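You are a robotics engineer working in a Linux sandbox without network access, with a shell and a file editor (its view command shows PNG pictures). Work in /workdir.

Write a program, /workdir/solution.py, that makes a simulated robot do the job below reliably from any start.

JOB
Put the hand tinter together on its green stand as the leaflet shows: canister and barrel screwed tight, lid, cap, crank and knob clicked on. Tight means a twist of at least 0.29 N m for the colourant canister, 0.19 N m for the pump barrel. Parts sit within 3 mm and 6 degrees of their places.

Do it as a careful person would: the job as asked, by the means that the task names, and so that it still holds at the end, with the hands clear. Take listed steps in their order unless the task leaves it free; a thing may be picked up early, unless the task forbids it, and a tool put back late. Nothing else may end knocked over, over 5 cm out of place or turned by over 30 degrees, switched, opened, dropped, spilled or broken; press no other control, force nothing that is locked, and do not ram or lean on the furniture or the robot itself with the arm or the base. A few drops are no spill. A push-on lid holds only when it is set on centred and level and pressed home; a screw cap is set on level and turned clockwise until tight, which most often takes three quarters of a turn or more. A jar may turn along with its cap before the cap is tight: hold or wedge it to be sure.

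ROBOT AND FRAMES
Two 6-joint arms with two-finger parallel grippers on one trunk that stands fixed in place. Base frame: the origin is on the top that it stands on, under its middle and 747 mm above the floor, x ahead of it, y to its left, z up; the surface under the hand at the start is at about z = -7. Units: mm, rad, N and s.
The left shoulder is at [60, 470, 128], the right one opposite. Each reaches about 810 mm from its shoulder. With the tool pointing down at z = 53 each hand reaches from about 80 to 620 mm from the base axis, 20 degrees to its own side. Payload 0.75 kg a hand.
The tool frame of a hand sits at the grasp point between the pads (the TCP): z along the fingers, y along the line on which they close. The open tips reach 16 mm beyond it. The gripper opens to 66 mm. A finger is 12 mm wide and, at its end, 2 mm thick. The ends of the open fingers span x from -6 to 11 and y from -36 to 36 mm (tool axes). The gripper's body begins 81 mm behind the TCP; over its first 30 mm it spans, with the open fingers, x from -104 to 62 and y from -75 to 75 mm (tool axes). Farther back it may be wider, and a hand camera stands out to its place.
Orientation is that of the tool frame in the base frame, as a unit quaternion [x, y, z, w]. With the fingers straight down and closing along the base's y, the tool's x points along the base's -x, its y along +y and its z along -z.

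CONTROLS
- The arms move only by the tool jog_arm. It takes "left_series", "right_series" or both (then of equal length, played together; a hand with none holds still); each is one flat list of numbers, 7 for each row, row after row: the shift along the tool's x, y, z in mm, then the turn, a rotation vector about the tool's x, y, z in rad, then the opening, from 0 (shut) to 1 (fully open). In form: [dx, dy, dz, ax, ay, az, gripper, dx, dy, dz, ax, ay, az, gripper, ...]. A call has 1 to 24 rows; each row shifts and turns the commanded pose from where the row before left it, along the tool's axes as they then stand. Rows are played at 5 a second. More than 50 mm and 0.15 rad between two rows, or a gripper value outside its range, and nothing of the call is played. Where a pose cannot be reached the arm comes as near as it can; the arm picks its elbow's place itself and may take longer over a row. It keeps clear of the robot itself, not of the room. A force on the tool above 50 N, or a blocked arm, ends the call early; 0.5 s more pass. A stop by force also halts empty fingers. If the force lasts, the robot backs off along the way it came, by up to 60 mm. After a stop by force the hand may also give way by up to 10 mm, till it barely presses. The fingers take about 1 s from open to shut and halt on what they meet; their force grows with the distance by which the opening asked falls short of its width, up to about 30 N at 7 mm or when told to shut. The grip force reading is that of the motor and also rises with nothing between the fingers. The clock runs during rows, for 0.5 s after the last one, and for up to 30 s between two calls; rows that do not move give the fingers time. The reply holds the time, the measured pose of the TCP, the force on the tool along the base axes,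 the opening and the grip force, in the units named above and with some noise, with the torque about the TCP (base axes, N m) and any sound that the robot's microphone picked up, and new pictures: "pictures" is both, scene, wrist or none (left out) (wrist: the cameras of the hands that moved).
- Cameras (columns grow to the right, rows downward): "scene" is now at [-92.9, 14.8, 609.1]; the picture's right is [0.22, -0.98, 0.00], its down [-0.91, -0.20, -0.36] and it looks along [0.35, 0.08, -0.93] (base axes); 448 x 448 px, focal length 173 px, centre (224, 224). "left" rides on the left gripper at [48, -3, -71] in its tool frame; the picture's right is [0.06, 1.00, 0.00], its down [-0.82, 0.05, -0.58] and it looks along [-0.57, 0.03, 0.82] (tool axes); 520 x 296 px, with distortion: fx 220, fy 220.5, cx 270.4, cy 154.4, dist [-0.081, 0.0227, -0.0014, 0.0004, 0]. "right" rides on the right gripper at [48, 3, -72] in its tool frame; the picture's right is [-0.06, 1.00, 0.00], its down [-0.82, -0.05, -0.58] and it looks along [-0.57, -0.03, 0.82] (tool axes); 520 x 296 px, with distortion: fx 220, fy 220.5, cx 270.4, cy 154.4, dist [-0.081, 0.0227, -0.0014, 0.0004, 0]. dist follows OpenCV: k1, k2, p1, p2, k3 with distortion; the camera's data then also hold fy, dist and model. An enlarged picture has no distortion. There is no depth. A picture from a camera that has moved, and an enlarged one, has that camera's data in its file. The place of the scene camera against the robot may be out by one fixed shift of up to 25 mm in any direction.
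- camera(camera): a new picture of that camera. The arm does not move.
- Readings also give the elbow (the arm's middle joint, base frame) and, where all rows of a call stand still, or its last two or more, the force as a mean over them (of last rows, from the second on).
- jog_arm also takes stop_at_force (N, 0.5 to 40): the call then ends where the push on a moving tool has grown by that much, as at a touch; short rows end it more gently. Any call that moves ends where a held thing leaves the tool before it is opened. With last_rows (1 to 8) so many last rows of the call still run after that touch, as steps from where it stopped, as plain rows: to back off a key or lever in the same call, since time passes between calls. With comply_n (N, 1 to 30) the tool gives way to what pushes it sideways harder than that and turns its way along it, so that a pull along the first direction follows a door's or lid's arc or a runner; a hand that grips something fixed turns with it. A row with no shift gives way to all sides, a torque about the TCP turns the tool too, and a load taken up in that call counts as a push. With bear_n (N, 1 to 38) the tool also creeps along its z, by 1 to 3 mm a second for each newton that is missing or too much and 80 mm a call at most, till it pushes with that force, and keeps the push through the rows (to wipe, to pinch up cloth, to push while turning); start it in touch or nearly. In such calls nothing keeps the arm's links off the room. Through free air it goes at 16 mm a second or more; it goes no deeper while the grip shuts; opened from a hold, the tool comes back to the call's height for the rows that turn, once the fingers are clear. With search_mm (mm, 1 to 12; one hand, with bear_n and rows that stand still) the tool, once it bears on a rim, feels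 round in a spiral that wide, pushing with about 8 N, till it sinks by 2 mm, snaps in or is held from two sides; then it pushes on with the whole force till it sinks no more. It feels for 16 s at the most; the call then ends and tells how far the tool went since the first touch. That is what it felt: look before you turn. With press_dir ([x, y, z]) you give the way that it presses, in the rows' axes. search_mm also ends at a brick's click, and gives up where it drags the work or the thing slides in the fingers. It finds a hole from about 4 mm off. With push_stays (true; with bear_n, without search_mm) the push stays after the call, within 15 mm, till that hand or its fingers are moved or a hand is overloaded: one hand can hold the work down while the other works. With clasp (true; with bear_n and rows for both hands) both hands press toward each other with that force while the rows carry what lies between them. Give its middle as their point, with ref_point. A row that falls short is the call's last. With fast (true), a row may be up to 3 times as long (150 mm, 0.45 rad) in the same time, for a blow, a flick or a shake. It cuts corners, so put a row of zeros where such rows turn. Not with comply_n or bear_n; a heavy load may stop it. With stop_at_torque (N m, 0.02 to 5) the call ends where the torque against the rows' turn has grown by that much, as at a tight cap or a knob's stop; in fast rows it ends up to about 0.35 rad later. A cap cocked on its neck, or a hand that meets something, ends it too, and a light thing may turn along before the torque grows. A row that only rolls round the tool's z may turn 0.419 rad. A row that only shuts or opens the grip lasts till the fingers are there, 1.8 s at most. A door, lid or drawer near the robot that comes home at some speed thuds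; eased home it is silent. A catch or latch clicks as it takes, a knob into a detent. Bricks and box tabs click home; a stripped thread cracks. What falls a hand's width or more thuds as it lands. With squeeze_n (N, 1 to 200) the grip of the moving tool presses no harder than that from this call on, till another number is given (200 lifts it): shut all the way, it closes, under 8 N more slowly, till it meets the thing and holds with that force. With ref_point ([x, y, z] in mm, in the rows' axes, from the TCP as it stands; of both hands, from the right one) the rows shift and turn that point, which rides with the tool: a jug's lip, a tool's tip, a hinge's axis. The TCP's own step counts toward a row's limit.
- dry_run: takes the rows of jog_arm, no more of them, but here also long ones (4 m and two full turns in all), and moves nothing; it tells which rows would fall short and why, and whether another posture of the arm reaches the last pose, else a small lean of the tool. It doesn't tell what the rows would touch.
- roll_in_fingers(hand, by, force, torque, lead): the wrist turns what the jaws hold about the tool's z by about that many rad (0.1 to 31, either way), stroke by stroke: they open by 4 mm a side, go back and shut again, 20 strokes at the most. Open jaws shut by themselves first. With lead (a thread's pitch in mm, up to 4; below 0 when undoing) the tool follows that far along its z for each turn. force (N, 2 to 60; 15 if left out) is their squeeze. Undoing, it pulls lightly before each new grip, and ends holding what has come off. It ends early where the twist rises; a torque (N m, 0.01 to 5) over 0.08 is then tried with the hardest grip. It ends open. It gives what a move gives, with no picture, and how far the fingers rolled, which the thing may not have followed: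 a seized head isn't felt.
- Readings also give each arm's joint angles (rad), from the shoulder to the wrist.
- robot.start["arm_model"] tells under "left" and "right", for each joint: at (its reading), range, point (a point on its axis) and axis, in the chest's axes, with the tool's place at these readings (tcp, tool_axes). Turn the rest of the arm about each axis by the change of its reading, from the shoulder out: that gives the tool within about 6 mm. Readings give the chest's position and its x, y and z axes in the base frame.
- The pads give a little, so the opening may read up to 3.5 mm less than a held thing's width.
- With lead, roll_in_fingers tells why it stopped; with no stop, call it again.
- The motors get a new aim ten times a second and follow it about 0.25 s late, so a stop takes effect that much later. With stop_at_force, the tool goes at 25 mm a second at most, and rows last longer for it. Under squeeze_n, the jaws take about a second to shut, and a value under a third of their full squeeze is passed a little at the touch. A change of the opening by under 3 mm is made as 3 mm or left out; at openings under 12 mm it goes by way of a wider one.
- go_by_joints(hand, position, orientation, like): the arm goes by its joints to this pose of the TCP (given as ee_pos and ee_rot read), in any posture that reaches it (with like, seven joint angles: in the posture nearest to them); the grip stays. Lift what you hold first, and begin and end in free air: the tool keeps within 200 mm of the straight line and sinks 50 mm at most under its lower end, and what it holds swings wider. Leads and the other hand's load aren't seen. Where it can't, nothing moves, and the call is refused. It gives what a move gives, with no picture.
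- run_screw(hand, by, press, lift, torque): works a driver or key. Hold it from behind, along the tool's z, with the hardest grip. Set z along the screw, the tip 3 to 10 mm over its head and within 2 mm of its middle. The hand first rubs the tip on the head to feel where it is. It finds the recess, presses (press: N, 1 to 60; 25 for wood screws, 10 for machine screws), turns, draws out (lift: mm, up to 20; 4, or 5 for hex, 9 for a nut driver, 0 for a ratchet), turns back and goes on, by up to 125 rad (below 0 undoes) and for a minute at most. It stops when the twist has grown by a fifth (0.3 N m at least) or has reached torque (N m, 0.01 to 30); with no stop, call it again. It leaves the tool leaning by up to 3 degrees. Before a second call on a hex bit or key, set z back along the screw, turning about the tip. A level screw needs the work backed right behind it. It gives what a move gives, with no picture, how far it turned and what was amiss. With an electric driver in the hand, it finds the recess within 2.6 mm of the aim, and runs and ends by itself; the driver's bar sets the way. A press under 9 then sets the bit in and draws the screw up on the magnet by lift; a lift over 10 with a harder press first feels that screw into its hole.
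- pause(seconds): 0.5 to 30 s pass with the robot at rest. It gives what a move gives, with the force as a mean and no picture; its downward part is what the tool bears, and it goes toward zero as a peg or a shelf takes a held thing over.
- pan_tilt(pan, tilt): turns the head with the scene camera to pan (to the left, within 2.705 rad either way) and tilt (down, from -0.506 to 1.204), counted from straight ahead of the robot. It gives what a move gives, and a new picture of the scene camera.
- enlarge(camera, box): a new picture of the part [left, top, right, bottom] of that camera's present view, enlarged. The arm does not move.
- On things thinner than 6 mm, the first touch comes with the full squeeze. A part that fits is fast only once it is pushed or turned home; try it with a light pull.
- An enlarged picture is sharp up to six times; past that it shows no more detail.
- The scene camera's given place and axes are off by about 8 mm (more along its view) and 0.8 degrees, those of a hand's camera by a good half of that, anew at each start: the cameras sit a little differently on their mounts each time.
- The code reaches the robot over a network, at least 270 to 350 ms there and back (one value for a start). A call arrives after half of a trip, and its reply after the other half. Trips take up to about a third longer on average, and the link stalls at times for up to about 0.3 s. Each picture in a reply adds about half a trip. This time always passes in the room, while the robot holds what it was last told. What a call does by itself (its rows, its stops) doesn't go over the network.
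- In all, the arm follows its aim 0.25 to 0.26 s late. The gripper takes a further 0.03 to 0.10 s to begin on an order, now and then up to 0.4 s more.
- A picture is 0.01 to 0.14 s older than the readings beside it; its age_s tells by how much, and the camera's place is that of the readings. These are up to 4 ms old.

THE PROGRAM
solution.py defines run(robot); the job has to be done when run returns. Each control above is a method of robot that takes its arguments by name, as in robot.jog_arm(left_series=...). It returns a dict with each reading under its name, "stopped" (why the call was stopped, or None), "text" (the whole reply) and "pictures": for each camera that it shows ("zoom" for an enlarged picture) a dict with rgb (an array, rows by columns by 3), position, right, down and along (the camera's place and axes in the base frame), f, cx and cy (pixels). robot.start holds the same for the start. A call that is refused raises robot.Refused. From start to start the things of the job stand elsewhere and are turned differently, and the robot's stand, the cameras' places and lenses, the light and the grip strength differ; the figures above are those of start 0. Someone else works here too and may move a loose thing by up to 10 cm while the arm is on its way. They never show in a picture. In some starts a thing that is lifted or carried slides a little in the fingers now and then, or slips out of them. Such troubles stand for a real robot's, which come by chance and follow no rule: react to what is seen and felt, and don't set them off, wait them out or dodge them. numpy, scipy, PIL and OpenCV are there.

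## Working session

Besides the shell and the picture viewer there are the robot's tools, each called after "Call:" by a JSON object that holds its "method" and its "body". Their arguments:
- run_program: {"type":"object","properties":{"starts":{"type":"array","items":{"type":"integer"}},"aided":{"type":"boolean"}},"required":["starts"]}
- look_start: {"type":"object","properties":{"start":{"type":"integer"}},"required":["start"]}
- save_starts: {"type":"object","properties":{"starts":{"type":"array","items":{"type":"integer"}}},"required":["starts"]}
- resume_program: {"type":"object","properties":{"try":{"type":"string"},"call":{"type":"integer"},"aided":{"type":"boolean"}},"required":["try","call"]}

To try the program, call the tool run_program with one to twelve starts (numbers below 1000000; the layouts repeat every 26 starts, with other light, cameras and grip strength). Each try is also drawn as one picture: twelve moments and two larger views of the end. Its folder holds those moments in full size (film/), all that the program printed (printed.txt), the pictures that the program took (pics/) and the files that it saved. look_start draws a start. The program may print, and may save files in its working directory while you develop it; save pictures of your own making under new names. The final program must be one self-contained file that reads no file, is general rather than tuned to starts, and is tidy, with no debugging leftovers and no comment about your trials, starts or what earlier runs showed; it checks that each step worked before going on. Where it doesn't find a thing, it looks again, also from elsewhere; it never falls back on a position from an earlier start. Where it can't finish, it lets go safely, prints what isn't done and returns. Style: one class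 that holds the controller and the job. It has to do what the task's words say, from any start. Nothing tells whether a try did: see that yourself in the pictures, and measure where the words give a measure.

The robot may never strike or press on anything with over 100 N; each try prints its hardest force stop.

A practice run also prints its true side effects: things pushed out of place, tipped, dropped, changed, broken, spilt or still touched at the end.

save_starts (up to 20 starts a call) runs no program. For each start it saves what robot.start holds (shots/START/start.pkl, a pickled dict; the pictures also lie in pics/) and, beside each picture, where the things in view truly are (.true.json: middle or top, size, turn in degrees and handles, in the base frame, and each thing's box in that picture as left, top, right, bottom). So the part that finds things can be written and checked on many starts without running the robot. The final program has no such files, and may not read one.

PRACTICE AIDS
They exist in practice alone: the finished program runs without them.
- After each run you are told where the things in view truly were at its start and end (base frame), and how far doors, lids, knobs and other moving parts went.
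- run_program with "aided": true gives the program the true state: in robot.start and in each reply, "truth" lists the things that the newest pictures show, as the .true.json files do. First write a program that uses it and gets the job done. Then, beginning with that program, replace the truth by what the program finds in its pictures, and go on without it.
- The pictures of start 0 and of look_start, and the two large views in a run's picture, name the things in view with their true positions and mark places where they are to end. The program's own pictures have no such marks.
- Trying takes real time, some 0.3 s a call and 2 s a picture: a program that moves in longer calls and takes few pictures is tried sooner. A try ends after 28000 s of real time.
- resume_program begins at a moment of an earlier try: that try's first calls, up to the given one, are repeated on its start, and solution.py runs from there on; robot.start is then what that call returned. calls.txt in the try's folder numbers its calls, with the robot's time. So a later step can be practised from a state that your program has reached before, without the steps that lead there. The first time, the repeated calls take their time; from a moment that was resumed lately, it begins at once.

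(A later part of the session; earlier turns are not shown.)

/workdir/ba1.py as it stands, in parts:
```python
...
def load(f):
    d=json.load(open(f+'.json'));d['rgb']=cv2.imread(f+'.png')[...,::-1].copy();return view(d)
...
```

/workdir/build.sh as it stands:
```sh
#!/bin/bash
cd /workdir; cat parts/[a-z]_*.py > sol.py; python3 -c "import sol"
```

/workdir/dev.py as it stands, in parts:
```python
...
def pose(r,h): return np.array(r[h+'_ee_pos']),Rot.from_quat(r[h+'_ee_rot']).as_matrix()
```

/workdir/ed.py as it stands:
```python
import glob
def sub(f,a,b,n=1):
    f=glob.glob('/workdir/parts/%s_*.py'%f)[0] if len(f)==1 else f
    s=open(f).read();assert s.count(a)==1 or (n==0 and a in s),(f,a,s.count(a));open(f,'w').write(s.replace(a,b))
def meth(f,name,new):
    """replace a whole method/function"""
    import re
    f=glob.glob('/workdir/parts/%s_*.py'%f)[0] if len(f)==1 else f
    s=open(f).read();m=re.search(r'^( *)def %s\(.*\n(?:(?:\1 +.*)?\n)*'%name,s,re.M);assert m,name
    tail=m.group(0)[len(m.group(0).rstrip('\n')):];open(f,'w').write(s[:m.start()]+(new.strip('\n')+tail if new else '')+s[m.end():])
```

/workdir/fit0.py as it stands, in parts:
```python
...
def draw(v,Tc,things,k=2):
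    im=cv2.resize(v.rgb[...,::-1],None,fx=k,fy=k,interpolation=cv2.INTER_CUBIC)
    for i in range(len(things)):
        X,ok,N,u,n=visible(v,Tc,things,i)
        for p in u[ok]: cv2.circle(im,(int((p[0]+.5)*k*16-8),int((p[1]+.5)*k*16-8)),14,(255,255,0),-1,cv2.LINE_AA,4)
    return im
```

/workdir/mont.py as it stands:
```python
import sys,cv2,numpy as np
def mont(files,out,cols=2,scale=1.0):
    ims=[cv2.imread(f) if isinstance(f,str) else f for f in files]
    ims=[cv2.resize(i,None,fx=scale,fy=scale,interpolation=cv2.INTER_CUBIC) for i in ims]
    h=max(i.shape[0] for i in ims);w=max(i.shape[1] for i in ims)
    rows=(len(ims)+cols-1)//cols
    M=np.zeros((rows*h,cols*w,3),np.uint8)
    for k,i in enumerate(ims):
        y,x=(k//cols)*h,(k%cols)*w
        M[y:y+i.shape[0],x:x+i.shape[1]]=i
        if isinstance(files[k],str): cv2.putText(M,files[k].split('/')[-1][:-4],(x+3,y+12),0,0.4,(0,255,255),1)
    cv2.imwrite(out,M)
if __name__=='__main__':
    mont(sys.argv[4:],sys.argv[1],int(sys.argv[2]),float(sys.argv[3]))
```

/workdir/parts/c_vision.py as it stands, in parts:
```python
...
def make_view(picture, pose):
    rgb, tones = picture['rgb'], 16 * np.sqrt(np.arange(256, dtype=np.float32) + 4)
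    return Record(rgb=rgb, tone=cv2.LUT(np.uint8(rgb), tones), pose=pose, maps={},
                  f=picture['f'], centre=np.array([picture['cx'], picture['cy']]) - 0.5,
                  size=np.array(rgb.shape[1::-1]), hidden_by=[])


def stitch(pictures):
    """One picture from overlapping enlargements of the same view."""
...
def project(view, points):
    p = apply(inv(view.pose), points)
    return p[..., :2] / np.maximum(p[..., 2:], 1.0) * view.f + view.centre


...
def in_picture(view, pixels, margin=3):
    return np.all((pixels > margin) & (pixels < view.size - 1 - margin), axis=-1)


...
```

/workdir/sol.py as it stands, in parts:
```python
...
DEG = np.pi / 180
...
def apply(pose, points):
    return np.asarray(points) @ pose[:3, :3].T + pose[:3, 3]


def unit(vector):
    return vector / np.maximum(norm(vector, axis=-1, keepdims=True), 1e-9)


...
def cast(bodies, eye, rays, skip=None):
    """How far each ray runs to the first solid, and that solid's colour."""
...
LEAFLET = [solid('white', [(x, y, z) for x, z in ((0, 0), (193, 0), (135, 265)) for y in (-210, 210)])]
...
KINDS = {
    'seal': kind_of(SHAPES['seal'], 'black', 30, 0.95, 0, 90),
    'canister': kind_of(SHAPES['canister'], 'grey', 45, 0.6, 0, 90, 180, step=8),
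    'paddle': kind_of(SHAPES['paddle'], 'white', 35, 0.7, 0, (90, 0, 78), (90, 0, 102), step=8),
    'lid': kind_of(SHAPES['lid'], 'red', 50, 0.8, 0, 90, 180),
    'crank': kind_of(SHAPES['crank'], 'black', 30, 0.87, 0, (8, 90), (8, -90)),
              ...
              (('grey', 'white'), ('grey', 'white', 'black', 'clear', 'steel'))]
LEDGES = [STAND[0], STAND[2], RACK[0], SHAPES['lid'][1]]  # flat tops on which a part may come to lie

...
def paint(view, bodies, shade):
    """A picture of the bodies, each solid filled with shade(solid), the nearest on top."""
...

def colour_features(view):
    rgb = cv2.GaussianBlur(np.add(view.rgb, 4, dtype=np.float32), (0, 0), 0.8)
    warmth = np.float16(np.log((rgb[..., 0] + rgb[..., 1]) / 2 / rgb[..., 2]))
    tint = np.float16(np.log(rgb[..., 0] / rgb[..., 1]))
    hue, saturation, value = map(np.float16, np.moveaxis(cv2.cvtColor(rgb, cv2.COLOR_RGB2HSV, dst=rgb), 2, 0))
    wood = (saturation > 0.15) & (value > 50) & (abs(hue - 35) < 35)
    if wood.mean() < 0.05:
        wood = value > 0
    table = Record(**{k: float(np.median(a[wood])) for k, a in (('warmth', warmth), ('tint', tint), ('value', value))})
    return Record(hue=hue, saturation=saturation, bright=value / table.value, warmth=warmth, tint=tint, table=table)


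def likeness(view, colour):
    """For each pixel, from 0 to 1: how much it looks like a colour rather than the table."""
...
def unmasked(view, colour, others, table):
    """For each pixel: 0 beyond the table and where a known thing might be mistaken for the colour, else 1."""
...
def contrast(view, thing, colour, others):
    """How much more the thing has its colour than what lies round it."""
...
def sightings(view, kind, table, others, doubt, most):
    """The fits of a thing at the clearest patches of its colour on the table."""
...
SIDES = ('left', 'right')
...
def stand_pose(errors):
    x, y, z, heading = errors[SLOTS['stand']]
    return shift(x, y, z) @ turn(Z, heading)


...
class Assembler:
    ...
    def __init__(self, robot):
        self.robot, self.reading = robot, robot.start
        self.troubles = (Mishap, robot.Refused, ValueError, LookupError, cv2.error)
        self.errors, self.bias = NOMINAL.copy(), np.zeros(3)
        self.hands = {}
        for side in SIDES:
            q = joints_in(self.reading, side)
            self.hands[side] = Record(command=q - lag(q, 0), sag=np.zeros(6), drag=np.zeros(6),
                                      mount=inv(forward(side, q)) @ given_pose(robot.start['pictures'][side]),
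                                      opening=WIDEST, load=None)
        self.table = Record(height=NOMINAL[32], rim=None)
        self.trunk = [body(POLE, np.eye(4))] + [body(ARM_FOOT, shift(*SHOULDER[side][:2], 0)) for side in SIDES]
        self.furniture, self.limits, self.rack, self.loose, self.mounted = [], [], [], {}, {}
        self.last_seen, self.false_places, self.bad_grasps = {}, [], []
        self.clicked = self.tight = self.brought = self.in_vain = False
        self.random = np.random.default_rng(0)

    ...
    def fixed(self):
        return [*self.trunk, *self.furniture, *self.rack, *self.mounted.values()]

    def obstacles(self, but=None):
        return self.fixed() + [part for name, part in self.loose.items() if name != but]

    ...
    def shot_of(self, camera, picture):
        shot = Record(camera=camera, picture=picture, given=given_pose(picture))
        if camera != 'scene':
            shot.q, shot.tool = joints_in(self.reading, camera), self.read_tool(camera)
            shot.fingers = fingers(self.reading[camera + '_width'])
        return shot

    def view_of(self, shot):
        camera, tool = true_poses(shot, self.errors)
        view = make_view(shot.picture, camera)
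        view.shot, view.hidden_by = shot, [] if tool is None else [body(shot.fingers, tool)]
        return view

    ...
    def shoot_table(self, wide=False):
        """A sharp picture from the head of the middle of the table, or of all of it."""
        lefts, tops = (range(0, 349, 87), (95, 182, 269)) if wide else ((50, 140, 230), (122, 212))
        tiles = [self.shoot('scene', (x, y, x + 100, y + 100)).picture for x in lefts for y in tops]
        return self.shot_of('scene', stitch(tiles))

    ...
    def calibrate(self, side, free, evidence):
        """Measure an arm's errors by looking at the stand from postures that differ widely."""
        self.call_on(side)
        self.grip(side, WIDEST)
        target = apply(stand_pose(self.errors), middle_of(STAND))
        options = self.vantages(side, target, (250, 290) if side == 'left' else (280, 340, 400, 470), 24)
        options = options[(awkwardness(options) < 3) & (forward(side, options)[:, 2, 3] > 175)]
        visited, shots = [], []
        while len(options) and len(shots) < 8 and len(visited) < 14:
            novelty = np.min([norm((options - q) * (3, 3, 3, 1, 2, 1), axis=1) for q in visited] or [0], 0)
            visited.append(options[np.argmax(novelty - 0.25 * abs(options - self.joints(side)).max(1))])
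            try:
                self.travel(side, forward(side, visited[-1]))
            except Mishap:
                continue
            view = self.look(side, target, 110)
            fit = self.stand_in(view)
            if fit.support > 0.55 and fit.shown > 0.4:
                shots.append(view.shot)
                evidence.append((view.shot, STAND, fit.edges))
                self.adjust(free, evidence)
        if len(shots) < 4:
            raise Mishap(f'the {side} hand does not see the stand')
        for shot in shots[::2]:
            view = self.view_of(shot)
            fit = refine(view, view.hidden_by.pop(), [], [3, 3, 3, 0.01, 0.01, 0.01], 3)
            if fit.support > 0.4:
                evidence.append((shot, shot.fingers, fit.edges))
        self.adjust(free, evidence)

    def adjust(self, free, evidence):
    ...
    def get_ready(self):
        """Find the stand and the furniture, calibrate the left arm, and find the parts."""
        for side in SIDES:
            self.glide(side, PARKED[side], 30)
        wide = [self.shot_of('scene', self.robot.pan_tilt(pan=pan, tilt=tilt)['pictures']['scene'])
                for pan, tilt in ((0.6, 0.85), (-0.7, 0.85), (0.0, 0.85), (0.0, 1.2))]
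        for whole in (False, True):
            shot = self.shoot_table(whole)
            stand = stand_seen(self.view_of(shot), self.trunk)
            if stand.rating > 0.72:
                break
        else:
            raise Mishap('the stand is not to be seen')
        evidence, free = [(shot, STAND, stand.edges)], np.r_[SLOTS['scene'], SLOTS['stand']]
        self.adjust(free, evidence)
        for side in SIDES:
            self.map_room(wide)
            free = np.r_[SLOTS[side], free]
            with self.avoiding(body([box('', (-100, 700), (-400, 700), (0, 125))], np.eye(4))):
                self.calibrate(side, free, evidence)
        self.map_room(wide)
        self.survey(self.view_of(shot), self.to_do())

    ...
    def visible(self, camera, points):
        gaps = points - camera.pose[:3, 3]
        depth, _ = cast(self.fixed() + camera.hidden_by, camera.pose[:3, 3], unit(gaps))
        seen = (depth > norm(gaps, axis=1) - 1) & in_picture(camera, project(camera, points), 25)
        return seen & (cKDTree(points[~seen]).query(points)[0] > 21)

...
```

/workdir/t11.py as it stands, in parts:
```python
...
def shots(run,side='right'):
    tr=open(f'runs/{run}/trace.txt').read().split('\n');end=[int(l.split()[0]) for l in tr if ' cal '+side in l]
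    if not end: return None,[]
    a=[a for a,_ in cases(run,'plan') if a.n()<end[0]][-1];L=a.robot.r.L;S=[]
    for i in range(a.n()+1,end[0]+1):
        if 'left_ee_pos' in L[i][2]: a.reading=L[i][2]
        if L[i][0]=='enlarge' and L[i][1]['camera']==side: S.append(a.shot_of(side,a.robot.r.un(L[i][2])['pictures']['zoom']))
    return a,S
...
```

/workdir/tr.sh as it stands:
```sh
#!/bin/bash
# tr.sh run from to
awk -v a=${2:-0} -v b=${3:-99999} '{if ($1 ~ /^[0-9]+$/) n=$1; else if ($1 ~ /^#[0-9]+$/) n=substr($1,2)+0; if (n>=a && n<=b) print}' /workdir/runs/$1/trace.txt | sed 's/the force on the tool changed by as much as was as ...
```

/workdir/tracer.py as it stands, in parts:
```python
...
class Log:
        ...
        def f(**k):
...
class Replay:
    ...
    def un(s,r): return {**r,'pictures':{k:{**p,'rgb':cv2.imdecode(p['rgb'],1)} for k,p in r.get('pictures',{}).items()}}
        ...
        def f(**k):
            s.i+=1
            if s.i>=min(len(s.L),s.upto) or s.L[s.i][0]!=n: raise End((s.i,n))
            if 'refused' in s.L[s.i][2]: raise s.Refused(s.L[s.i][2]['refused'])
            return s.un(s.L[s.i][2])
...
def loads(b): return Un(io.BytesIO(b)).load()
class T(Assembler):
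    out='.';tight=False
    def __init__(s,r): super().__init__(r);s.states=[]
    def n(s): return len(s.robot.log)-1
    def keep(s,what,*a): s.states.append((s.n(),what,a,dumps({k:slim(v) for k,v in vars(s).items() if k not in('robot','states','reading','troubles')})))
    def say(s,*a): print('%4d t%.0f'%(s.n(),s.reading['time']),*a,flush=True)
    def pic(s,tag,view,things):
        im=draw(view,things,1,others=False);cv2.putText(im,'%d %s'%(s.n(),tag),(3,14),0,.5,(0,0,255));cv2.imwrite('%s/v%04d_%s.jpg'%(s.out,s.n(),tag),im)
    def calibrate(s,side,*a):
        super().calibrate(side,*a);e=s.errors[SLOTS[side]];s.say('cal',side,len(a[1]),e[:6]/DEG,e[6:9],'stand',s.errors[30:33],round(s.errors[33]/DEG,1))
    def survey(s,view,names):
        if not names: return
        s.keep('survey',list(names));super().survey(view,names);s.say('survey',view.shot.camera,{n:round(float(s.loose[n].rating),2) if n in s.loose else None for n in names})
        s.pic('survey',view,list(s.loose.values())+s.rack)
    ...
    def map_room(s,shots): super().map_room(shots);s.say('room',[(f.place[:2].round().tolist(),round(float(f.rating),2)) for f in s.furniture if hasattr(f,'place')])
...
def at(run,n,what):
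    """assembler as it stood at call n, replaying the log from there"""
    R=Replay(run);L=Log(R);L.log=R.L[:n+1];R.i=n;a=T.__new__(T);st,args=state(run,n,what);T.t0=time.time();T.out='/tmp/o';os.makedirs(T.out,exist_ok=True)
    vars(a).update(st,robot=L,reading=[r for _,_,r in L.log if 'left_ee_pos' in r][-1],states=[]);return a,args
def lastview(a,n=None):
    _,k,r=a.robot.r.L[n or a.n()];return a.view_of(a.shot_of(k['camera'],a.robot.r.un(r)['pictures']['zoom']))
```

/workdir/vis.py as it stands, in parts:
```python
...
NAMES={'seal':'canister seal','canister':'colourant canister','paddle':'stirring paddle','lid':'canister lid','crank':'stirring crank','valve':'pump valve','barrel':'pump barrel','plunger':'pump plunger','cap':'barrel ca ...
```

View /workdir/runs/057_start105/v0062_survey.jpg

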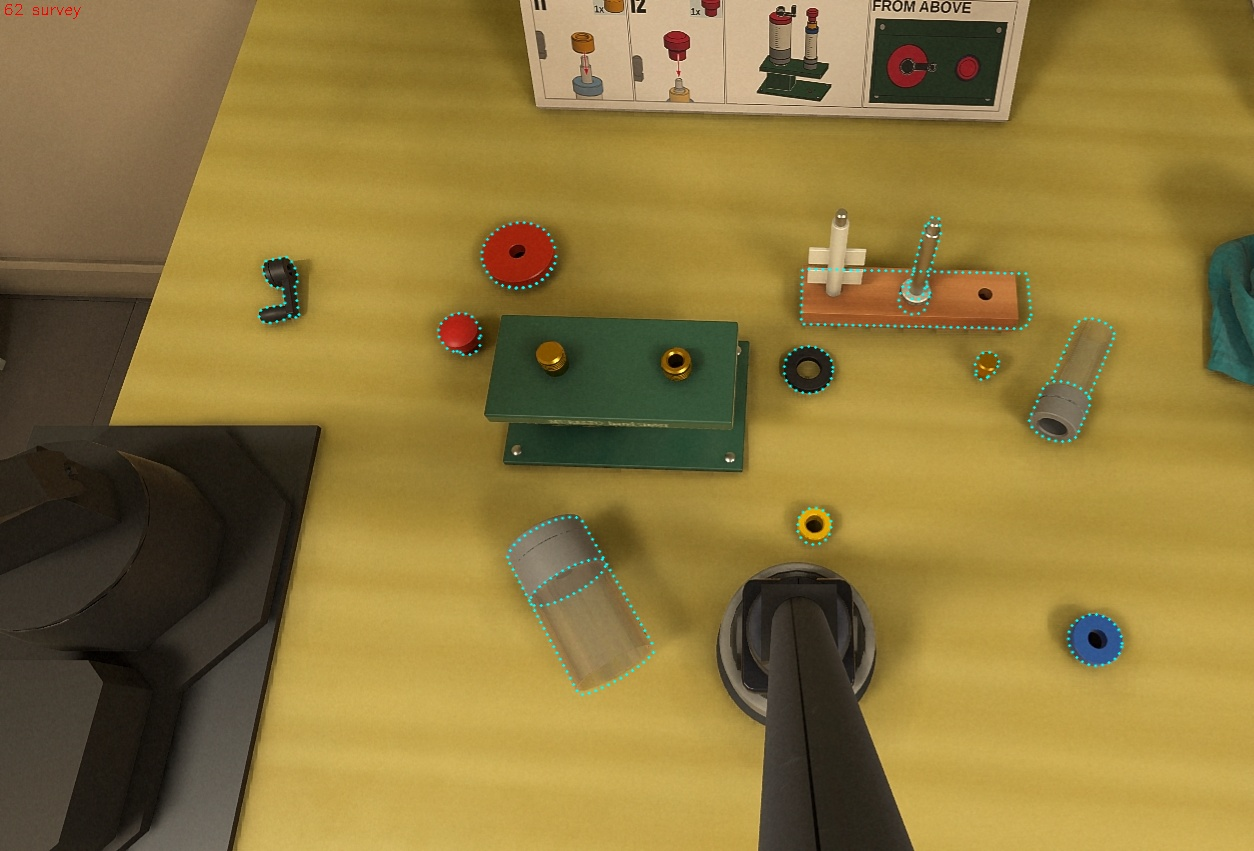

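Call:
{"method": "save_starts", "body": {"starts": [105,2001,2002,2003,2004,2005,2006,2007,2008,2009,2010,2011,2012,2013,2014,2015,2016,2017,2018,2019]}}

```text
shots/105: start.pkl, pics/000_scene.true.json, pics/000_right.true.json, pics/000_left.true.json
shots/2001: start.pkl, pics/000_scene.true.json, pics/000_right.true.json, pics/000_left.true.json
shots/2002: start.pkl, pics/000_scene.true.json, pics/000_right.true.json, pics/000_left.true.json
shots/2003: start.pkl, pics/000_scene.true.json, pics/000_right.true.json, pics/000_left.true.json
shots/2004: start.pkl, pics/000_scene.true.json, pics/000_right.true.json, pics/000_left.true.json
shots/2005: start.pkl, pics/000_scene.true.json, pics/000_right.true.json, pics/000_left.true.json
shots/2006: start.pkl, pics/000_scene.true.json, pics/000_right.true.json, pics/000_left.true.json
shots/2007: start.pkl, pics/000_scene.true.json, pics/000_right.true.json, pics/000_left.true.json
shots/2008: start.pkl, pics/000_scene.true.json, pics/000_right.true.json, pics/000_left.true.json
shots/2009: start.pkl, pics/000_scene.true.json, pics/000_right.true.json, pics/000_left.true.json
shots/2010: start.pkl, pics/000_scene.true.json, pics/000_right.true.json, pics/000_left.true.json
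shots/2011: start.pkl, pics/000_scene.true.json, pics/000_right.true.json, pics/000_left.true.json
shots/2012: start.pkl, pics/000_scene.true.json, pics/000_right.true.json, pics/000_left.true.json
shots/2013: start.pkl, pics/000_scene.true.json, pics/000_right.true.json, pics/000_left.true.json
shots/2014: start.pkl, pics/000_scene.true.json, pics/000_right.true.json, pics/000_left.true.json
shots/2015: start.pkl, pics/000_scene.true.json, pics/000_right.true.json, pics/000_left.true.json
shots/2016: start.pkl, pics/000_scene.true.json, pics/000_right.true.json, pics/000_left.true.json
shots/2017: start.pkl, pics/000_scene.true.json, pics/000_right.true.json, pics/000_left.true.json
shots/2018: start.pkl, pics/000_scene.true.json, pics/000_right.true.json, pics/000_left.true.json
shots/2019: start.pkl, pics/000_scene.true.json, pics/000_right.true.json, pics/000_left.true.json
```

```bash
cd /workdir; ls shots | tr '\n' ' '; ls shots/1 shots/1/pics; python3 -c "
import json;d=json.load(open([__import__('glob').glob('shots/1/pics/*scene*.true.json')][0][0]));print(type(d),str(d)[:500])"; ls runs/*/states.pkl | wc -l; ls runs/*/states.pkl | sed 's/.*start//; s/\/.*//' | sort -un | wc -l
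```

```text
0 1 10 105 11 12 2 2001 2002 2003 2004 2005 2006 2007 2008 2009 2010 2011 2012 2013 2014 2015 2016 2017 2018 2019 26 27 28 29 3 30 31 32 33 34 35 36 37 38 4 5 52 53 54 55 56 57 58 6 7 8 9 shots/1:
pics
start.pkl

shots/1/pics:
000_left.json
000_left.png
000_left.true.json
000_right.json
000_right.png
000_right.true.json
000_scene.json
000_scene.png
000_scene.true.json
<class 'dict'> {'time_s': 0.0, 'things': [{'name': 'canister seal', 'centre': [215.0, -12.0, -1.0], 'size': [38.0, 38.0, 8.0], 'yaw': -115.0, 'tilt': 0, 'foot_top_z': [-5.0, 3.0], 'box': [235, 211, 249, 224]}, {'name': 'stirring paddle', 'centre': [278.0, -32.0, 55.0], 'size': [42.0, 12.0, 113.0], 'yaw': -92.0, 'tilt': 0, 'foot_top_z': [-1.0, 112.0], 'box': [245, 176, 262, 199]}, {'name': 'pump valve', 'centre': [213.0, -148.0, 7.0], 'size': [16.0, 16.0, 24.0], 'yaw': -30.0, 'tilt': 0, 'foot_top_z': [-5.0, 19.
143
84
```

```bash
cd /workdir
cat > t24.py <<'E'
from tracer import *
import json
P={}
if os.path.exists('/tmp/starts.pkl'): P=pickle.load(open('/tmp/starts.pkl','rb'))
for d in glob.glob('shots/*'):
    if int(d[6:]) not in P: P[int(d[6:])]={k:v['rgb'] for k,v in pickle.load(open(d+'/start.pkl','rb'))['pictures'].items()}
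for d in sorted(glob.glob('runs/0[45]*/states.pkl')):
    r=d.split('/')[1];n=int(r.split('start')[1])
    if n not in P:
        s=Replay(r).start['pictures']
        if len(s)==3: P[n]={k:v['rgb'] for k,v in s.items()}
pickle.dump(P,open('/tmp/starts.pkl','wb'));rows=[]
for n,p in P.items():
    rgb=p['scene'];c=colour_features(Record(rgb=rgb));top=rgb[40:150,100:350].reshape(-1,3)+4.;w=np.median(top[top[:,2]>=np.percentile(top[:,2],95)],0)
    o=[colour_features(Record(rgb=p[h])).table for h in SIDES]
    rows.append((n,np.log(w[:2].mean()/w[2]),np.log(w[0]/w[1]),1-w.min()/w.max(),w.max(),c.table.warmth,c.table.tint,c.table.value,o[0].warmth,o[0].tint,o[1].warmth,o[1].tint))
A=np.array(sorted(rows,key=lambda r:r[1]));np.set_printoptions(precision=2);print(len(A),'n wwarm wtint wsat wval | twarm ttint tval | left right');print(A[[0,1,2,len(A)//2]]);print(A[-9:]);print(np.percentile(A,[0,5,50,95,100],axis=0)[:,1:])
E
./py t24.py
```

```text
103 n wwarm wtint wsat wval | twarm ttint tval | left right
[[  52.     -0.05   -0.05    0.07  250.      0.17    0.05  198.38    0.27    0.11    0.28    0.16]
 [  90.     -0.04   -0.04    0.05  237.      0.21    0.05  164.75    0.31    0.08    0.23    0.16]
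 [2006.     -0.04   -0.05    0.06  238.      0.21    0.08  176.5     0.38    0.26    0.19    0.13]
 [  33.      0.06    0.03    0.07  242.      0.35    0.12  181.      0.31    0.15    0.25    0.21]]
[[  81.      0.15    0.02    0.15  249.      0.48    0.05  166.38    0.73    0.06    0.76    0.14]
 [ 107.      0.15    0.02    0.15  259.      0.4     0.15  166.62    0.38    0.33    0.43    0.21]
 [2003.      0.16    0.07    0.17  214.      0.36    0.1   137.38    0.47    0.24    0.56    0.24]
 [  12.      0.16    0.07    0.17  195.      0.44    0.09  144.      0.59    0.17    0.56    0.18]
 [  86.      0.17    0.13    0.21  199.      0.36    0.16  126.81    0.46    0.19    0.33    0.13]
 [  39.      0.2     0.04    0.2   231.      0.33    0.1   138.25    0.5     0.35    0.42    0.38]
 [ 105.      0.23    0.11    0.24  237.      0.37    0.16  124.38    0.73    0.14    0.62    0.2 ]
 [  11.      0.28   -0.01    0.24  181.      0.29   -0.    178.75    0.36    0.21    0.32    0.15]
 [2014.      0.3     0.03    0.27  180.      0.32    0.04  174.88    0.39    0.18    0.43    0.1 ]]
[[ -0.05  -0.05   0.   180.     0.17  -0.   107.69   0.21   0.03   0.16   0.03]
 [ -0.03  -0.04   0.02 193.1    0.21   0.04 127.73   0.28   0.07   0.21   0.09]
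 [  0.06   0.03   0.08 227.     0.32   0.13 166.38   0.38   0.18   0.38   0.18]
 [  0.16   0.11   0.18 258.7    0.47   0.23 202.75   0.62   0.3    0.64   0.3 ]
 [  0.3    0.14   0.27 259.     0.59   0.33 221.25   0.73   0.35   0.83   0.38]]
```

```bash
cd /workdir; cat > t25.py <<'E'
from tracer import *
from multiprocessing import Pool
def wt(w): w=np.asarray(w)+4.;return np.array([np.log(w[:2].mean()/w[2]),np.log(w[0]/w[1])])
def one(run):
    try:
        S=pickle.load(open(f'runs/{run}/states.pkl','rb'));n=[x[0] for x in S if x[1]=='survey'][0];a,_=at(run,n,'survey')
    except Exception: return []
    R=a.robot.r;wide=np.vstack([R.un(r)['pictures']['scene']['rgb'] for m,k,r in R.L[:n] if m=='pan_tilt']).reshape(-1,3)
    W=[wt(np.median(wide[wide[:,2]>=np.percentile(wide[:,2],p)],0)) for p in(97,98.5)]
    ring=apply(stand_pose(a.errors),np.array([(x,y,0) for x in range(-200,201,10) for y in range(-200,201,10)]))
    def table(v):
        px=project(v,ring);g=ring-v.pose[:3,3];ok=in_picture(v,px)&(cast(a.fixed()+v.hidden_by,v.pose[:3,3],unit(g))[0]>norm(g,axis=1)+5)
        return v.rgb[tuple(np.int32(px[ok]).T[::-1])]
    V={'scene':[],'left':[],'right':[]};Lf={'scene':[],'left':[],'right':[]};leaf=[f for f in a.furniture if f.solids is LEAFLET];G={k:[] for k in V}
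    for i,(m,k,r) in enumerate(R.L):
        if 'left_ee_pos' in r: a.reading=r
        if m=='enlarge':
            v=lastview(a,i);c=k['camera']
            if i<=n: V[c].append(table(v));G[c].append(v.rgb[cv2.erode(np.uint8(paint(v,[a.mounted['stand']]+v.hidden_by,lambda s:1+(s.colour!='green'))==1),np.ones((9,9)))>0][::7])
            px=v.rgb[paint(v,leaf,lambda s:1)>0][::5]
            if len(px)>1500: Lf[c].append(wt(np.median(px[px[:,2]>=np.percentile(px[:,2],75)],0)))
    t={c:wt(np.median(np.vstack(V[c]),0)) for c in V};g={c:wt(np.median(np.vstack(G[c]),0)) for c in V}
    return [(run,c,np.median(Lf[c],0) if len(Lf[c])>1 else np.full(2,np.nan),W[0],W[1],t[c]-t['scene'],g[c]-g['scene']) for c in V]
if __name__=='__main__':
    runs=[os.path.basename(r) for p in sys.argv[1:] for r in sorted(glob.glob('runs/'+p))]
    O=sum(Pool(2).map(one,runs,1),[]);pickle.dump(O,open('/tmp/t25.pkl','wb'));np.set_printoptions(precision=3)
    for cams in(('scene',),SIDES):
        L,W0,W1,D,G=(np.array([o[k] for o in O if o[1] in cams and np.isfinite(o[2][0])]) for k in range(2,7));print(cams,len(L))
        for nm,e in(('none',L),('scene97',L-W0),('scene98.5',L-W1),('table',L-W0-D),('green',L-W0-G),('both',L-W0-(G+D)/2)): print(' ',nm,np.median(e,0),e.std(0),abs(e-np.median(e,0)).max(0))
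    print([o[3:] for o in O if o[0].endswith('105')])
E
time ./py t25.py '057*' '054*' '051*' '050*'
```

```text
('scene',) 38
  none [0.072 0.047] [0.062 0.05 ] [0.137 0.119]
  scene97 [0.012 0.006] [0.011 0.009] [0.03  0.034]
  scene98.5 [0.011 0.007] [0.013 0.012] [0.039 0.053]
  table [0.012 0.006] [0.011 0.009] [0.03  0.034]
  green [0.012 0.006] [0.011 0.009] [0.03  0.034]
  both [0.012 0.006] [0.011 0.009] [0.03  0.034]
('left', 'right') 85
  none [0.082 0.053] [0.057 0.047] [0.152 0.107]
  scene97 [0.016 0.009] [0.047 0.038] [0.132 0.116]
  scene98.5 [0.019 0.012] [0.046 0.038] [0.128 0.119]
  table [0.038 0.014] [0.02  0.015] [0.066 0.077]
  green [ 0.019 -0.004] [0.023 0.025] [0.071 0.075]
  both [0.029 0.005] [0.019 0.017] [0.068 0.072]
[(array([0.244, 0.111]), array([0.228, 0.106]), array([0., 0.]), array([0., 0.])), (array([0.244, 0.111]), array([0.228, 0.106]), array([-0.063, -0.021]), array([-0.053, -0.003])), (array([0.244, 0.111]), array([0.228, 0.106]), array([-0.077, -0.013]), array([-0.03 ,  0.049]))]
real	0m29.545s
user	0m55.387s
sys	0m0.933s
```

```bash
cd /workdir; cat > /tmp/e.py <<'E'
from ed import *
sub('d','''LEDGES = [''','''PAPER = np.array([1.08, 1.04, 1.0])  # the red, green and blue of white paper in a balanced picture
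LEDGES = [''')
sub('d','''def colour_features(view):''','''def paper_colour(shots):
    """The colour of the leaflets, which are the whitest things in some wide shots."""
    pixels = np.vstack([shot.picture['rgb'] for shot in shots]).reshape(-1, 3)
    return np.median(pixels[pixels[:, 2] >= np.percentile(pixels[:, 2], 97)], 0)


def gains_for(seen, wanted):
    """The factors on red, green and blue that take away a colour cast."""
    return np.clip(np.nan_to_num(wanted / seen / np.mean(wanted / seen), nan=1), 0.75, 1.3)


def colour_features(view):''')
sub('f','''        self.hands = {}
''','''        self.hands, self.gains = {}, dict.fromkeys(('scene', *SIDES), np.ones(3))
''')
sub('g','''        view = make_view(shot.picture, camera)
''','''        rgb = cv2.transform(np.uint8(shot.picture['rgb']), np.diag(self.gains[shot.camera]))
        view = make_view({**shot.picture, 'rgb': rgb}, camera)
''')
sub('g','''        self.adjust(free, evidence)

    def adjust(''','''        self.adjust(free, evidence)
        return shots

    def table_colour(self, shots):
        """The colour of the table round the stand in some shots."""
        points = apply(stand_pose(self.errors), np.mgrid[-200:201:10, -200:201:10, :1].reshape(3, -1).T)
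        return np.median(np.vstack([view.rgb[tuple(np.int32(project(view, points[self.visible(view, points)])).T[::-1])]
                                    for view in map(self.view_of, shots)]), 0)

    def adjust(''')
sub('g','''        """Find the stand and the furniture, calibrate the left arm, and find the parts."""''','''        """Find the stand and the furniture, calibrate the arms and the cameras' colours, and find the parts."""''')
sub('g','''        for whole in (False, True):
            shot = self.shoot_table(whole)
''','''        self.gains = dict.fromkeys(self.gains, gains_for(paper_colour(wide), PAPER))
        for whole in (False, True):
            shot = self.shoot_table(whole)
''')
sub('g','''                self.calibrate(side, free, evidence)
''','''                shots = self.calibrate(side, free, evidence)
            self.gains[side] = self.gains[side] * gains_for(self.table_colour(shots), self.table_colour([shot]))
''')
E
./py /tmp/e.py; ./build.sh
python3 - <<'E'
s=open('/workdir/tracer.py').read()
s=s.replace("super().calibrate(side,*a);e=","r=super().calibrate(side,*a);e=").replace("round(s.errors[33]/DEG,1))\n","round(s.errors[33]/DEG,1));return r\n").replace("out='.';tight=False","out='.';tight=False;gains=dict.fromkeys(('scene',*SIDES),np.ones(3))")
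s+='''def balance(a):
    """work out the gains for a state of an older run; returns wide shots and the table shot"""
    R=a.robot.r;keep=a.reading;wide=[];sh={'scene':[],'left':[],'right':[]}
    for m,k,r in R.L[:75]:
        if 'left_ee_pos' in r: a.reading=r
        if m=='dry_run': break
        if m=='pan_tilt': wide.append(a.shot_of('scene',R.un(r)['pictures']['scene']))
        if m=='enlarge': sh[k['camera']].append(a.shot_of(k['camera'],R.un(r)['pictures']['zoom']))
    a.reading=keep;shot=a.shot_of('scene',stitch([s.picture for s in sh['scene'][:6]]));a.gains=dict.fromkeys(sh,gains_for(paper_colour(wide),PAPER))
    for h in SIDES: a.gains[h]=a.gains[h]*gains_for(a.table_colour(sh[h]),a.table_colour([shot]))
    return wide,shot
'''
open('/workdir/tracer.py','w').write(s)
E
cat > t26.py <<'E'
# first survey with and without colour balance
from tracer import *
from multiprocessing import Pool
T.say=T.pic=T.keep=lambda *a:None
def one(run):
    try: S=pickle.load(open(f'runs/{run}/states.pkl','rb'));n=[x[0] for x in S if x[1]=='survey'][0];a,_=at(run,n,'survey')
    except Exception: return None
    tr={t['name']:t for _,_,r in a.robot.r.L[:n] for t in r.get('truth',[])}
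    if not tr or run=='051_start81': return None
    old=loads([x[3] for x in S if x[1]=='step'][0]);wide,shot=balance(a);a.rack=[];a.loose={};a.map_room(wide);a.survey(a.view_of(shot),list(KINDS))
    def row(loose,fur): return [loose[k].rating*(1 if NAMES[k] not in tr or norm((loose[k].place-tr[NAMES[k]]['centre'])[:2])<22 else -1) if k in loose else 0 for k in KINDS]+(sorted([f.rating for f in fur if f.solids is LEAFLET])[::-1]+[0,0])[:2]
    return run,row(old['loose'],old['furniture']),row(a.loose,a.furniture),a.gains
if __name__=='__main__':
    runs=[os.path.basename(r) for p in sys.argv[1:] for r in sorted(glob.glob('runs/'+p))]
    O=[o for o in Pool(2).map(one,runs,1) if o];np.set_printoptions(precision=2);print(len(O),list(KINDS),'leaflets')
    for k in(1,2): print(np.percentile([o[k] for o in O],[0,5,50],axis=0))
    for o in O:
        if min(o[2])<.6 or min(o[1])<.55: print(o[0],[(n,round(float(x),2),round(float(y),2)) for n,x,y in zip([*KINDS,'l1','l2'],o[1],o[2]) if min(x,y)<.6])
    print(np.percentile([np.hstack(list(o[3].values())) for o in O],[0,50,100],axis=0))
E
time ./py t26.py '057*' '054*' '053*' '051*' '050*' '049*'
```

```text
Still running in the background as job /tmp/bash_jobs.1000/a7059a427f10 (pid 23225).
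```

```bash
cd /workdir; n=$(grep -m1 "STEP barrel" runs/057_start107/trace.txt | awk '{print $1}'); grep -m1 "survey" runs/057_start107/trace.txt | cut -c20-220; ./tr.sh 057_start107 $n 1150 | grep -v -E "survey (left|right) \{'barrel': None\}|plan" | cut -c1-130 | head -32
```

```text
ene {'seal': 1.05, 'canister': 1.04, 'paddle': 1.0, 'lid': 1.09, 'crank': 0.99, 'valve': 0.95, 'barrel': None, 'plunger': 1.0, 'cap': 1.12, 'collar': 0.93, 'knob': 1.11}
 467 t893 base s0.83 sh0.54 [ 0.1 -0.1 -0.7]
 467 t893 inspect True r0.86 s0.77 sh0.48 [0.2 0.4 0.5] [-0.1 0.1 0.3] T [-3. -3.] yaw42 tilt0 foot73
 467 t893 STEP barrel 1292s
 467 t893 search barrel
 476 t905 survey scene {'barrel': None, 'plunger': None, 'cap': 1.11, 'collar': 0.93, 'knob': 1.1}
 491 t905 survey scene {'barrel': None, 'plunger': 1.05, 'cap': 1.08, 'collar': 0.87, 'knob': 1.1}
 501 t971 survey left {'barrel': 0.57}
 506 t987 look barrel LOST
 506 t987 search barrel
 514 t998 survey scene {'barrel': None, 'plunger': None, 'cap': 1.11, 'collar': 0.93, 'knob': 1.1}
 529 t998 survey scene {'barrel': None, 'plunger': 1.05, 'cap': 1.08, 'collar': 0.87, 'knob': 1.1}
 533 t1046 survey left {'barrel': 0.93}
 536 t1056 look barrel LOST
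 536 t1056 search barrel
 544 t1070 survey scene {'barrel': None, 'plunger': None, 'cap': 1.1, 'collar': 0.93, 'knob': 1.09}
 559 t1070 survey scene {'barrel': None, 'plunger': 1.04, 'cap': 1.08, 'collar': 0.88, 'knob': 1.11}
 562 t1110 survey left {'barrel': 0.57}
 567 t1128 look barrel r0.67 moved [-0.5 -4.6 0.1] tilt 93 sunk 5.9
 575 t1141 take left score -11.8 slant 48 site 81 w 0.0 [298.5 185.7 22.6]
barrel: the grip missed
 577 t1145 STEP barrel 1670s
 577 t1145 search barrel
 586 t1155 survey scene {'barrel': None, 'plunger': None, 'cap': 1.1, 'collar': 0.93, 'knob': 1.09}
 601 t1155 survey scene {'barrel': None, 'plunger': 1.04, 'cap': 1.08, 'collar': 0.88, 'knob': 1.1}
 613 t1226 survey left {'barrel': 0.58}
 621 t1259 survey right {'barrel': 0.59}
 621 t1259 look barrel r0.59 moved [-509.5 151.2 -69.3] tilt 93 sunk 0.8
 629 t1291 look barrel LOST
 629 t1291 search barrel
 637 t1302 survey scene {'barrel': None, 'plunger': None, 'cap': 1.1, 'collar': 0.93, 'knob': 1.1}
 652 t1302 survey scene {'barrel': None, 'plunger': 1.03, 'cap': 1.08, 'collar': 0.88, 'knob': 1.11}
 658 t1354 survey left {'barrel': 1.03}
```

```bash
cd /workdir/runs/057_start107; ../../tr.sh 057_start107 658 1200 | grep -E "survey (left|right) \{'barrel': [01]|look barrel|take|^barrel" | cut -c1-90 | head -24; python3 - <<'E'
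import cv2
im=cv2.imread('v0476_survey.jpg');cv2.imwrite('/tmp/a.jpg',cv2.resize(im[400:844,470:1250],(520,296)))
E
python3 ../../mont.py /tmp/m.jpg 3 1 /tmp/a.jpg v0533_survey.jpg v0536_look.jpg v0567_look.jpg v0658_survey.jpg $(ls v066*_look.jpg | head -1)
```

```text
 658 t1354 survey left {'barrel': 1.03}
 663 t1371 survey left {'barrel': 0.66}
 663 t1371 look barrel r0.66 moved [ 338.8 -133.3 -0.3] tilt 93 sunk 0.3
 667 t1382 look barrel r0.76 moved [ 2.7 -0.9 0. ] tilt 93 sunk 0.3
barrel: no hand can get at it
barrel: it is not to be seen
barrel: it is not to be seen
 849 t1842 survey left {'barrel': 0.57}
 855 t1856 look barrel LOST
 882 t1909 survey left {'barrel': 0.62}
 887 t1944 look barrel LOST
 918 t2008 survey left {'barrel': 0.87}
 924 t2025 look barrel LOST
 960 t2102 survey left {'barrel': 0.67}
 965 t2139 look barrel LOST
 999 t2215 survey left {'barrel': 0.82}
1006 t2246 look barrel r1.06 moved [ 1.1 -0.9 1.5] tilt 93 sunk 1.3
1010 t2258 look barrel r0.71 moved [ 0.5 -1. 0.6] tilt 93 sunk 1.7
1019 t2281 take right score -5.4 slant 40 site 73 w 28.8 [ 64.9 -173.5 20.9]
1045 t2335 look barrel r1.05 moved [ 0.5 -0.1 1.8] tilt 1 sunk 0.1
1049 t2339 look barrel r0.95 moved [ 0.3 0. -0.1] tilt 1 sunk 0.0
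1058 t2354 take left score 8.9 slant 0 site 73 w 28.8 [392.4 94.9 79.6]
```

View /tmp/m.jpg

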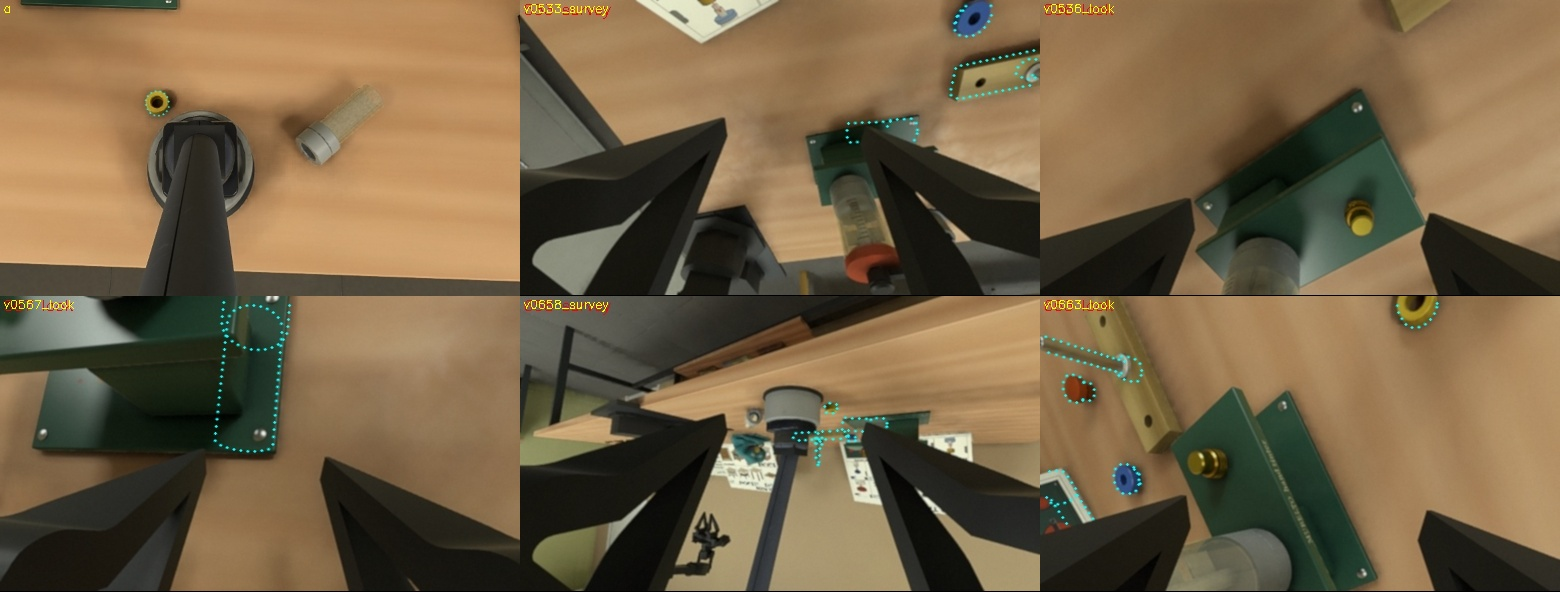

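```bash
J=/tmp/bash_jobs.1000/a7059a427f10; cat $J/rc $J/stdout $J/stderr 2>&1 | tail -40 | cut -c1-200; ps aux --sort=-%cpu | head -5 | cut -c1-130; free -m | head -2
```

```text
cat: /tmp/bash_jobs.1000/a7059a427f10/rc: No such file or directory
USER       PID %CPU %MEM    VSZ   RSS TTY      STAT START   TIME COMMAND
root         1  0.6  0.3  68188 15432 ?        S<Ll Jan04   7:08 /process_api --firecracker-init --addr 0.0.0.0:2024 --max-ws-buff
               total        used        free      shared  buff/cache   available
Mem:            3984         821        2382          13        1058        3163
```

```bash
J=/tmp/bash_jobs.1000/a7059a427f10; cat $J/stdout $J/stderr 2>&1 | tail -44 | cut -c1-150
```

```text
66 ['seal', 'canister', 'paddle', 'lid', 'crank', 'valve', 'barrel', 'plunger', 'cap', 'collar', 'knob'] leaflets
[[ 0.86 -1.12  0.    0.92  0.    0.   -0.57  0.    0.    0.    0.    0.    0.  ]
 [ 0.95  0.18  0.87  0.94  0.86  0.91  0.    0.85  0.89  0.74  0.95  0.82  0.55]
 [ 1.05  0.96  1.01  1.04  1.03  1.01  1.02  1.01  1.02  1.01  1.07  1.01  0.76]]
[[ 0.86 -0.99  0.87  0.92  0.    0.   -0.96  0.87  0.79  0.66  0.86  0.79  0.48]
 [ 0.96  0.15  0.94  0.94  0.91  0.91  0.    0.94  0.89  0.81  1.    0.86  0.57]
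 [ 1.05  0.98  1.02  1.04  1.03  1.01  1.04  1.02  1.01  1.02  1.07  1.03  0.79]]
057_start105 [('paddle', 0.0, 1.02), ('l1', 0.0, 1.08), ('l2', 0.0, 0.97)]
057_start106 [('l2', 0.56, 0.56)]
057_start107 [('barrel', 0.0, 0.0)]
057_start109 [('l2', 0.62, 0.59)]
057_start110 [('canister', -1.12, 1.1)]
057_start114 [('valve', 0.0, 0.0)]
054_start39 [('valve', 0.0, 1.01), ('barrel', 0.0, 0.83), ('plunger', 0.0, 1.08), ('cap', 0.0, 0.88), ('collar', 0.0, 0.84), ('knob', 0.0, 1.03)]
054_start42 [('barrel', 0.0, -0.82), ('l2', 0.57, 0.78)]
054_start44 [('crank', 0.0, 0.0)]
054_start46 [('barrel', 0.0, 0.0)]
053_start15 [('barrel', 0.63, -0.96), ('l2', 0.58, 0.79)]
053_start18 [('crank', 0.0, 0.0), ('l2', 0.73, 0.48)]
051_start83 [('canister', 0.85, 0.0), ('barrel', 0.0, 0.0)]
051_start85 [('canister', 0.0, 0.0)]
050_start32 [('canister', 0.0, 0.0)]
050_start58 [('canister', -1.02, -0.99)]
050_start63 [('l2', 0.45, 0.8)]
050_start78 [('l2', 0.56, 0.51)]
049_start29 [('barrel', -0.57, 0.56)]
049_start36 [('l2', 0.55, 0.56)]
049_start53 [('l2', 0.49, 0.59)]
[[0.9  0.95 0.93 0.89 0.95 0.9  0.93 0.95 0.9 ]
 [0.99 1.   1.   1.   1.   0.99 1.01 1.   0.98]
 [1.09 1.05 1.13 1.09 1.06 1.1  1.09 1.05 1.11]]

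real	11m10.296s
user	21m56.202s
sys	0m1.739s
```

```bash
cd /workdir; cat > t27.py <<'E'
# why is a grey part missed in the first survey
from tracer import *
T.say=T.pic=T.keep=lambda *a:None
C=[('057_start107','barrel'),('054_start42','barrel'),('054_start46','barrel'),('053_start15','barrel'),('051_start83','barrel'),('049_start29','barrel'),('051_start83','canister'),('051_start85','canister'),('050_start32','canister'),('050_start58','canister')];ims=[]
for run,name in C:
    S=pickle.load(open(f'runs/{run}/states.pkl','rb'));n=[x[0] for x in S if x[1]=='survey'][0];a,_=at(run,n,'survey')
    tr={t['name']:t for _,_,r in a.robot.r.L[:12] for t in r.get('truth',[])};c=np.array(tr[NAMES[name]]['centre'])
    wide,shot=balance(a);v=a.view_of(shot);k=KINDS[name];others=a.obstacles()
    F=sightings(v,k,a.table,others,2.5,9)
    print(run,name,[(int(norm((f.place-c)[:2])),'r%.2f s%.2f sh%.2f c%.2f z%.0f'%(f.rating,f.support,f.shown,contrast(v,f,'grey',others),f.pose[2,2])) for f in F if f.rating>.5 or (f.shown and norm((f.place-c)[:2])<70)])
    x,y=np.int32(project(v,c));like=np.uint8(np.dstack([255*np.float32(likeness(v,'grey'))]*2+[255-255*unmasked(v,'grey',others,a.table)]))
    im=draw(v,[f for f in F if f.shown and norm((f.place-c)[:2])<70],1,others=False)
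    ims.append(np.vstack([cv2.getRectSubPix(i,(260,220),(int(x),int(y))) for i in(im,like)]))
cv2.imwrite('/tmp/m.jpg',np.vstack([np.hstack(ims[:5]),np.hstack(ims[5:])]))
E
./py t27.py
```

```text
057_start107 barrel [(5, 'r0.51 s0.34 sh1.00 c0.70 z-0')]
054_start42 barrel [(339, 'r0.82 s0.48 sh1.00 c0.80 z-0')]
054_start46 barrel [(4, 'r0.44 s0.26 sh1.00 c0.80 z-0')]
053_start15 barrel [(8, 'r0.63 s0.39 sh1.00 c0.88 z-0'), (263, 'r0.54 s0.30 sh1.00 c0.66 z-0')]
051_start83 barrel [(476, 'r0.52 s0.36 sh0.83 c0.65 z-0')]
049_start29 barrel [(6, 'r0.56 s0.36 sh1.00 c0.74 z-0')]
051_start83 canister [(137, 'r0.90 s0.64 sh0.48 c0.68 z0'), (132, 'r0.52 s0.42 sh0.44 c0.83 z-0')]
051_start85 canister [(6, 'r0.53 s0.34 sh0.55 c0.91 z-0')]
050_start32 canister [(162, 'r0.78 s0.60 sh0.57 c0.58 z-0')]
050_start58 canister [(1, 'r0.75 s0.45 sh1.00 c0.85 z-0'), (50, 'r0.37 s0.22 sh1.00 c0.82 z-0'), (531, 'r0.63 s0.45 sh0.58 c0.70 z0'), (531, 'r0.63 s0.45 sh0.57 c0.72 z0'), (397, 'r0.99 s0.69 sh0.50 c0.63 z0')]
```

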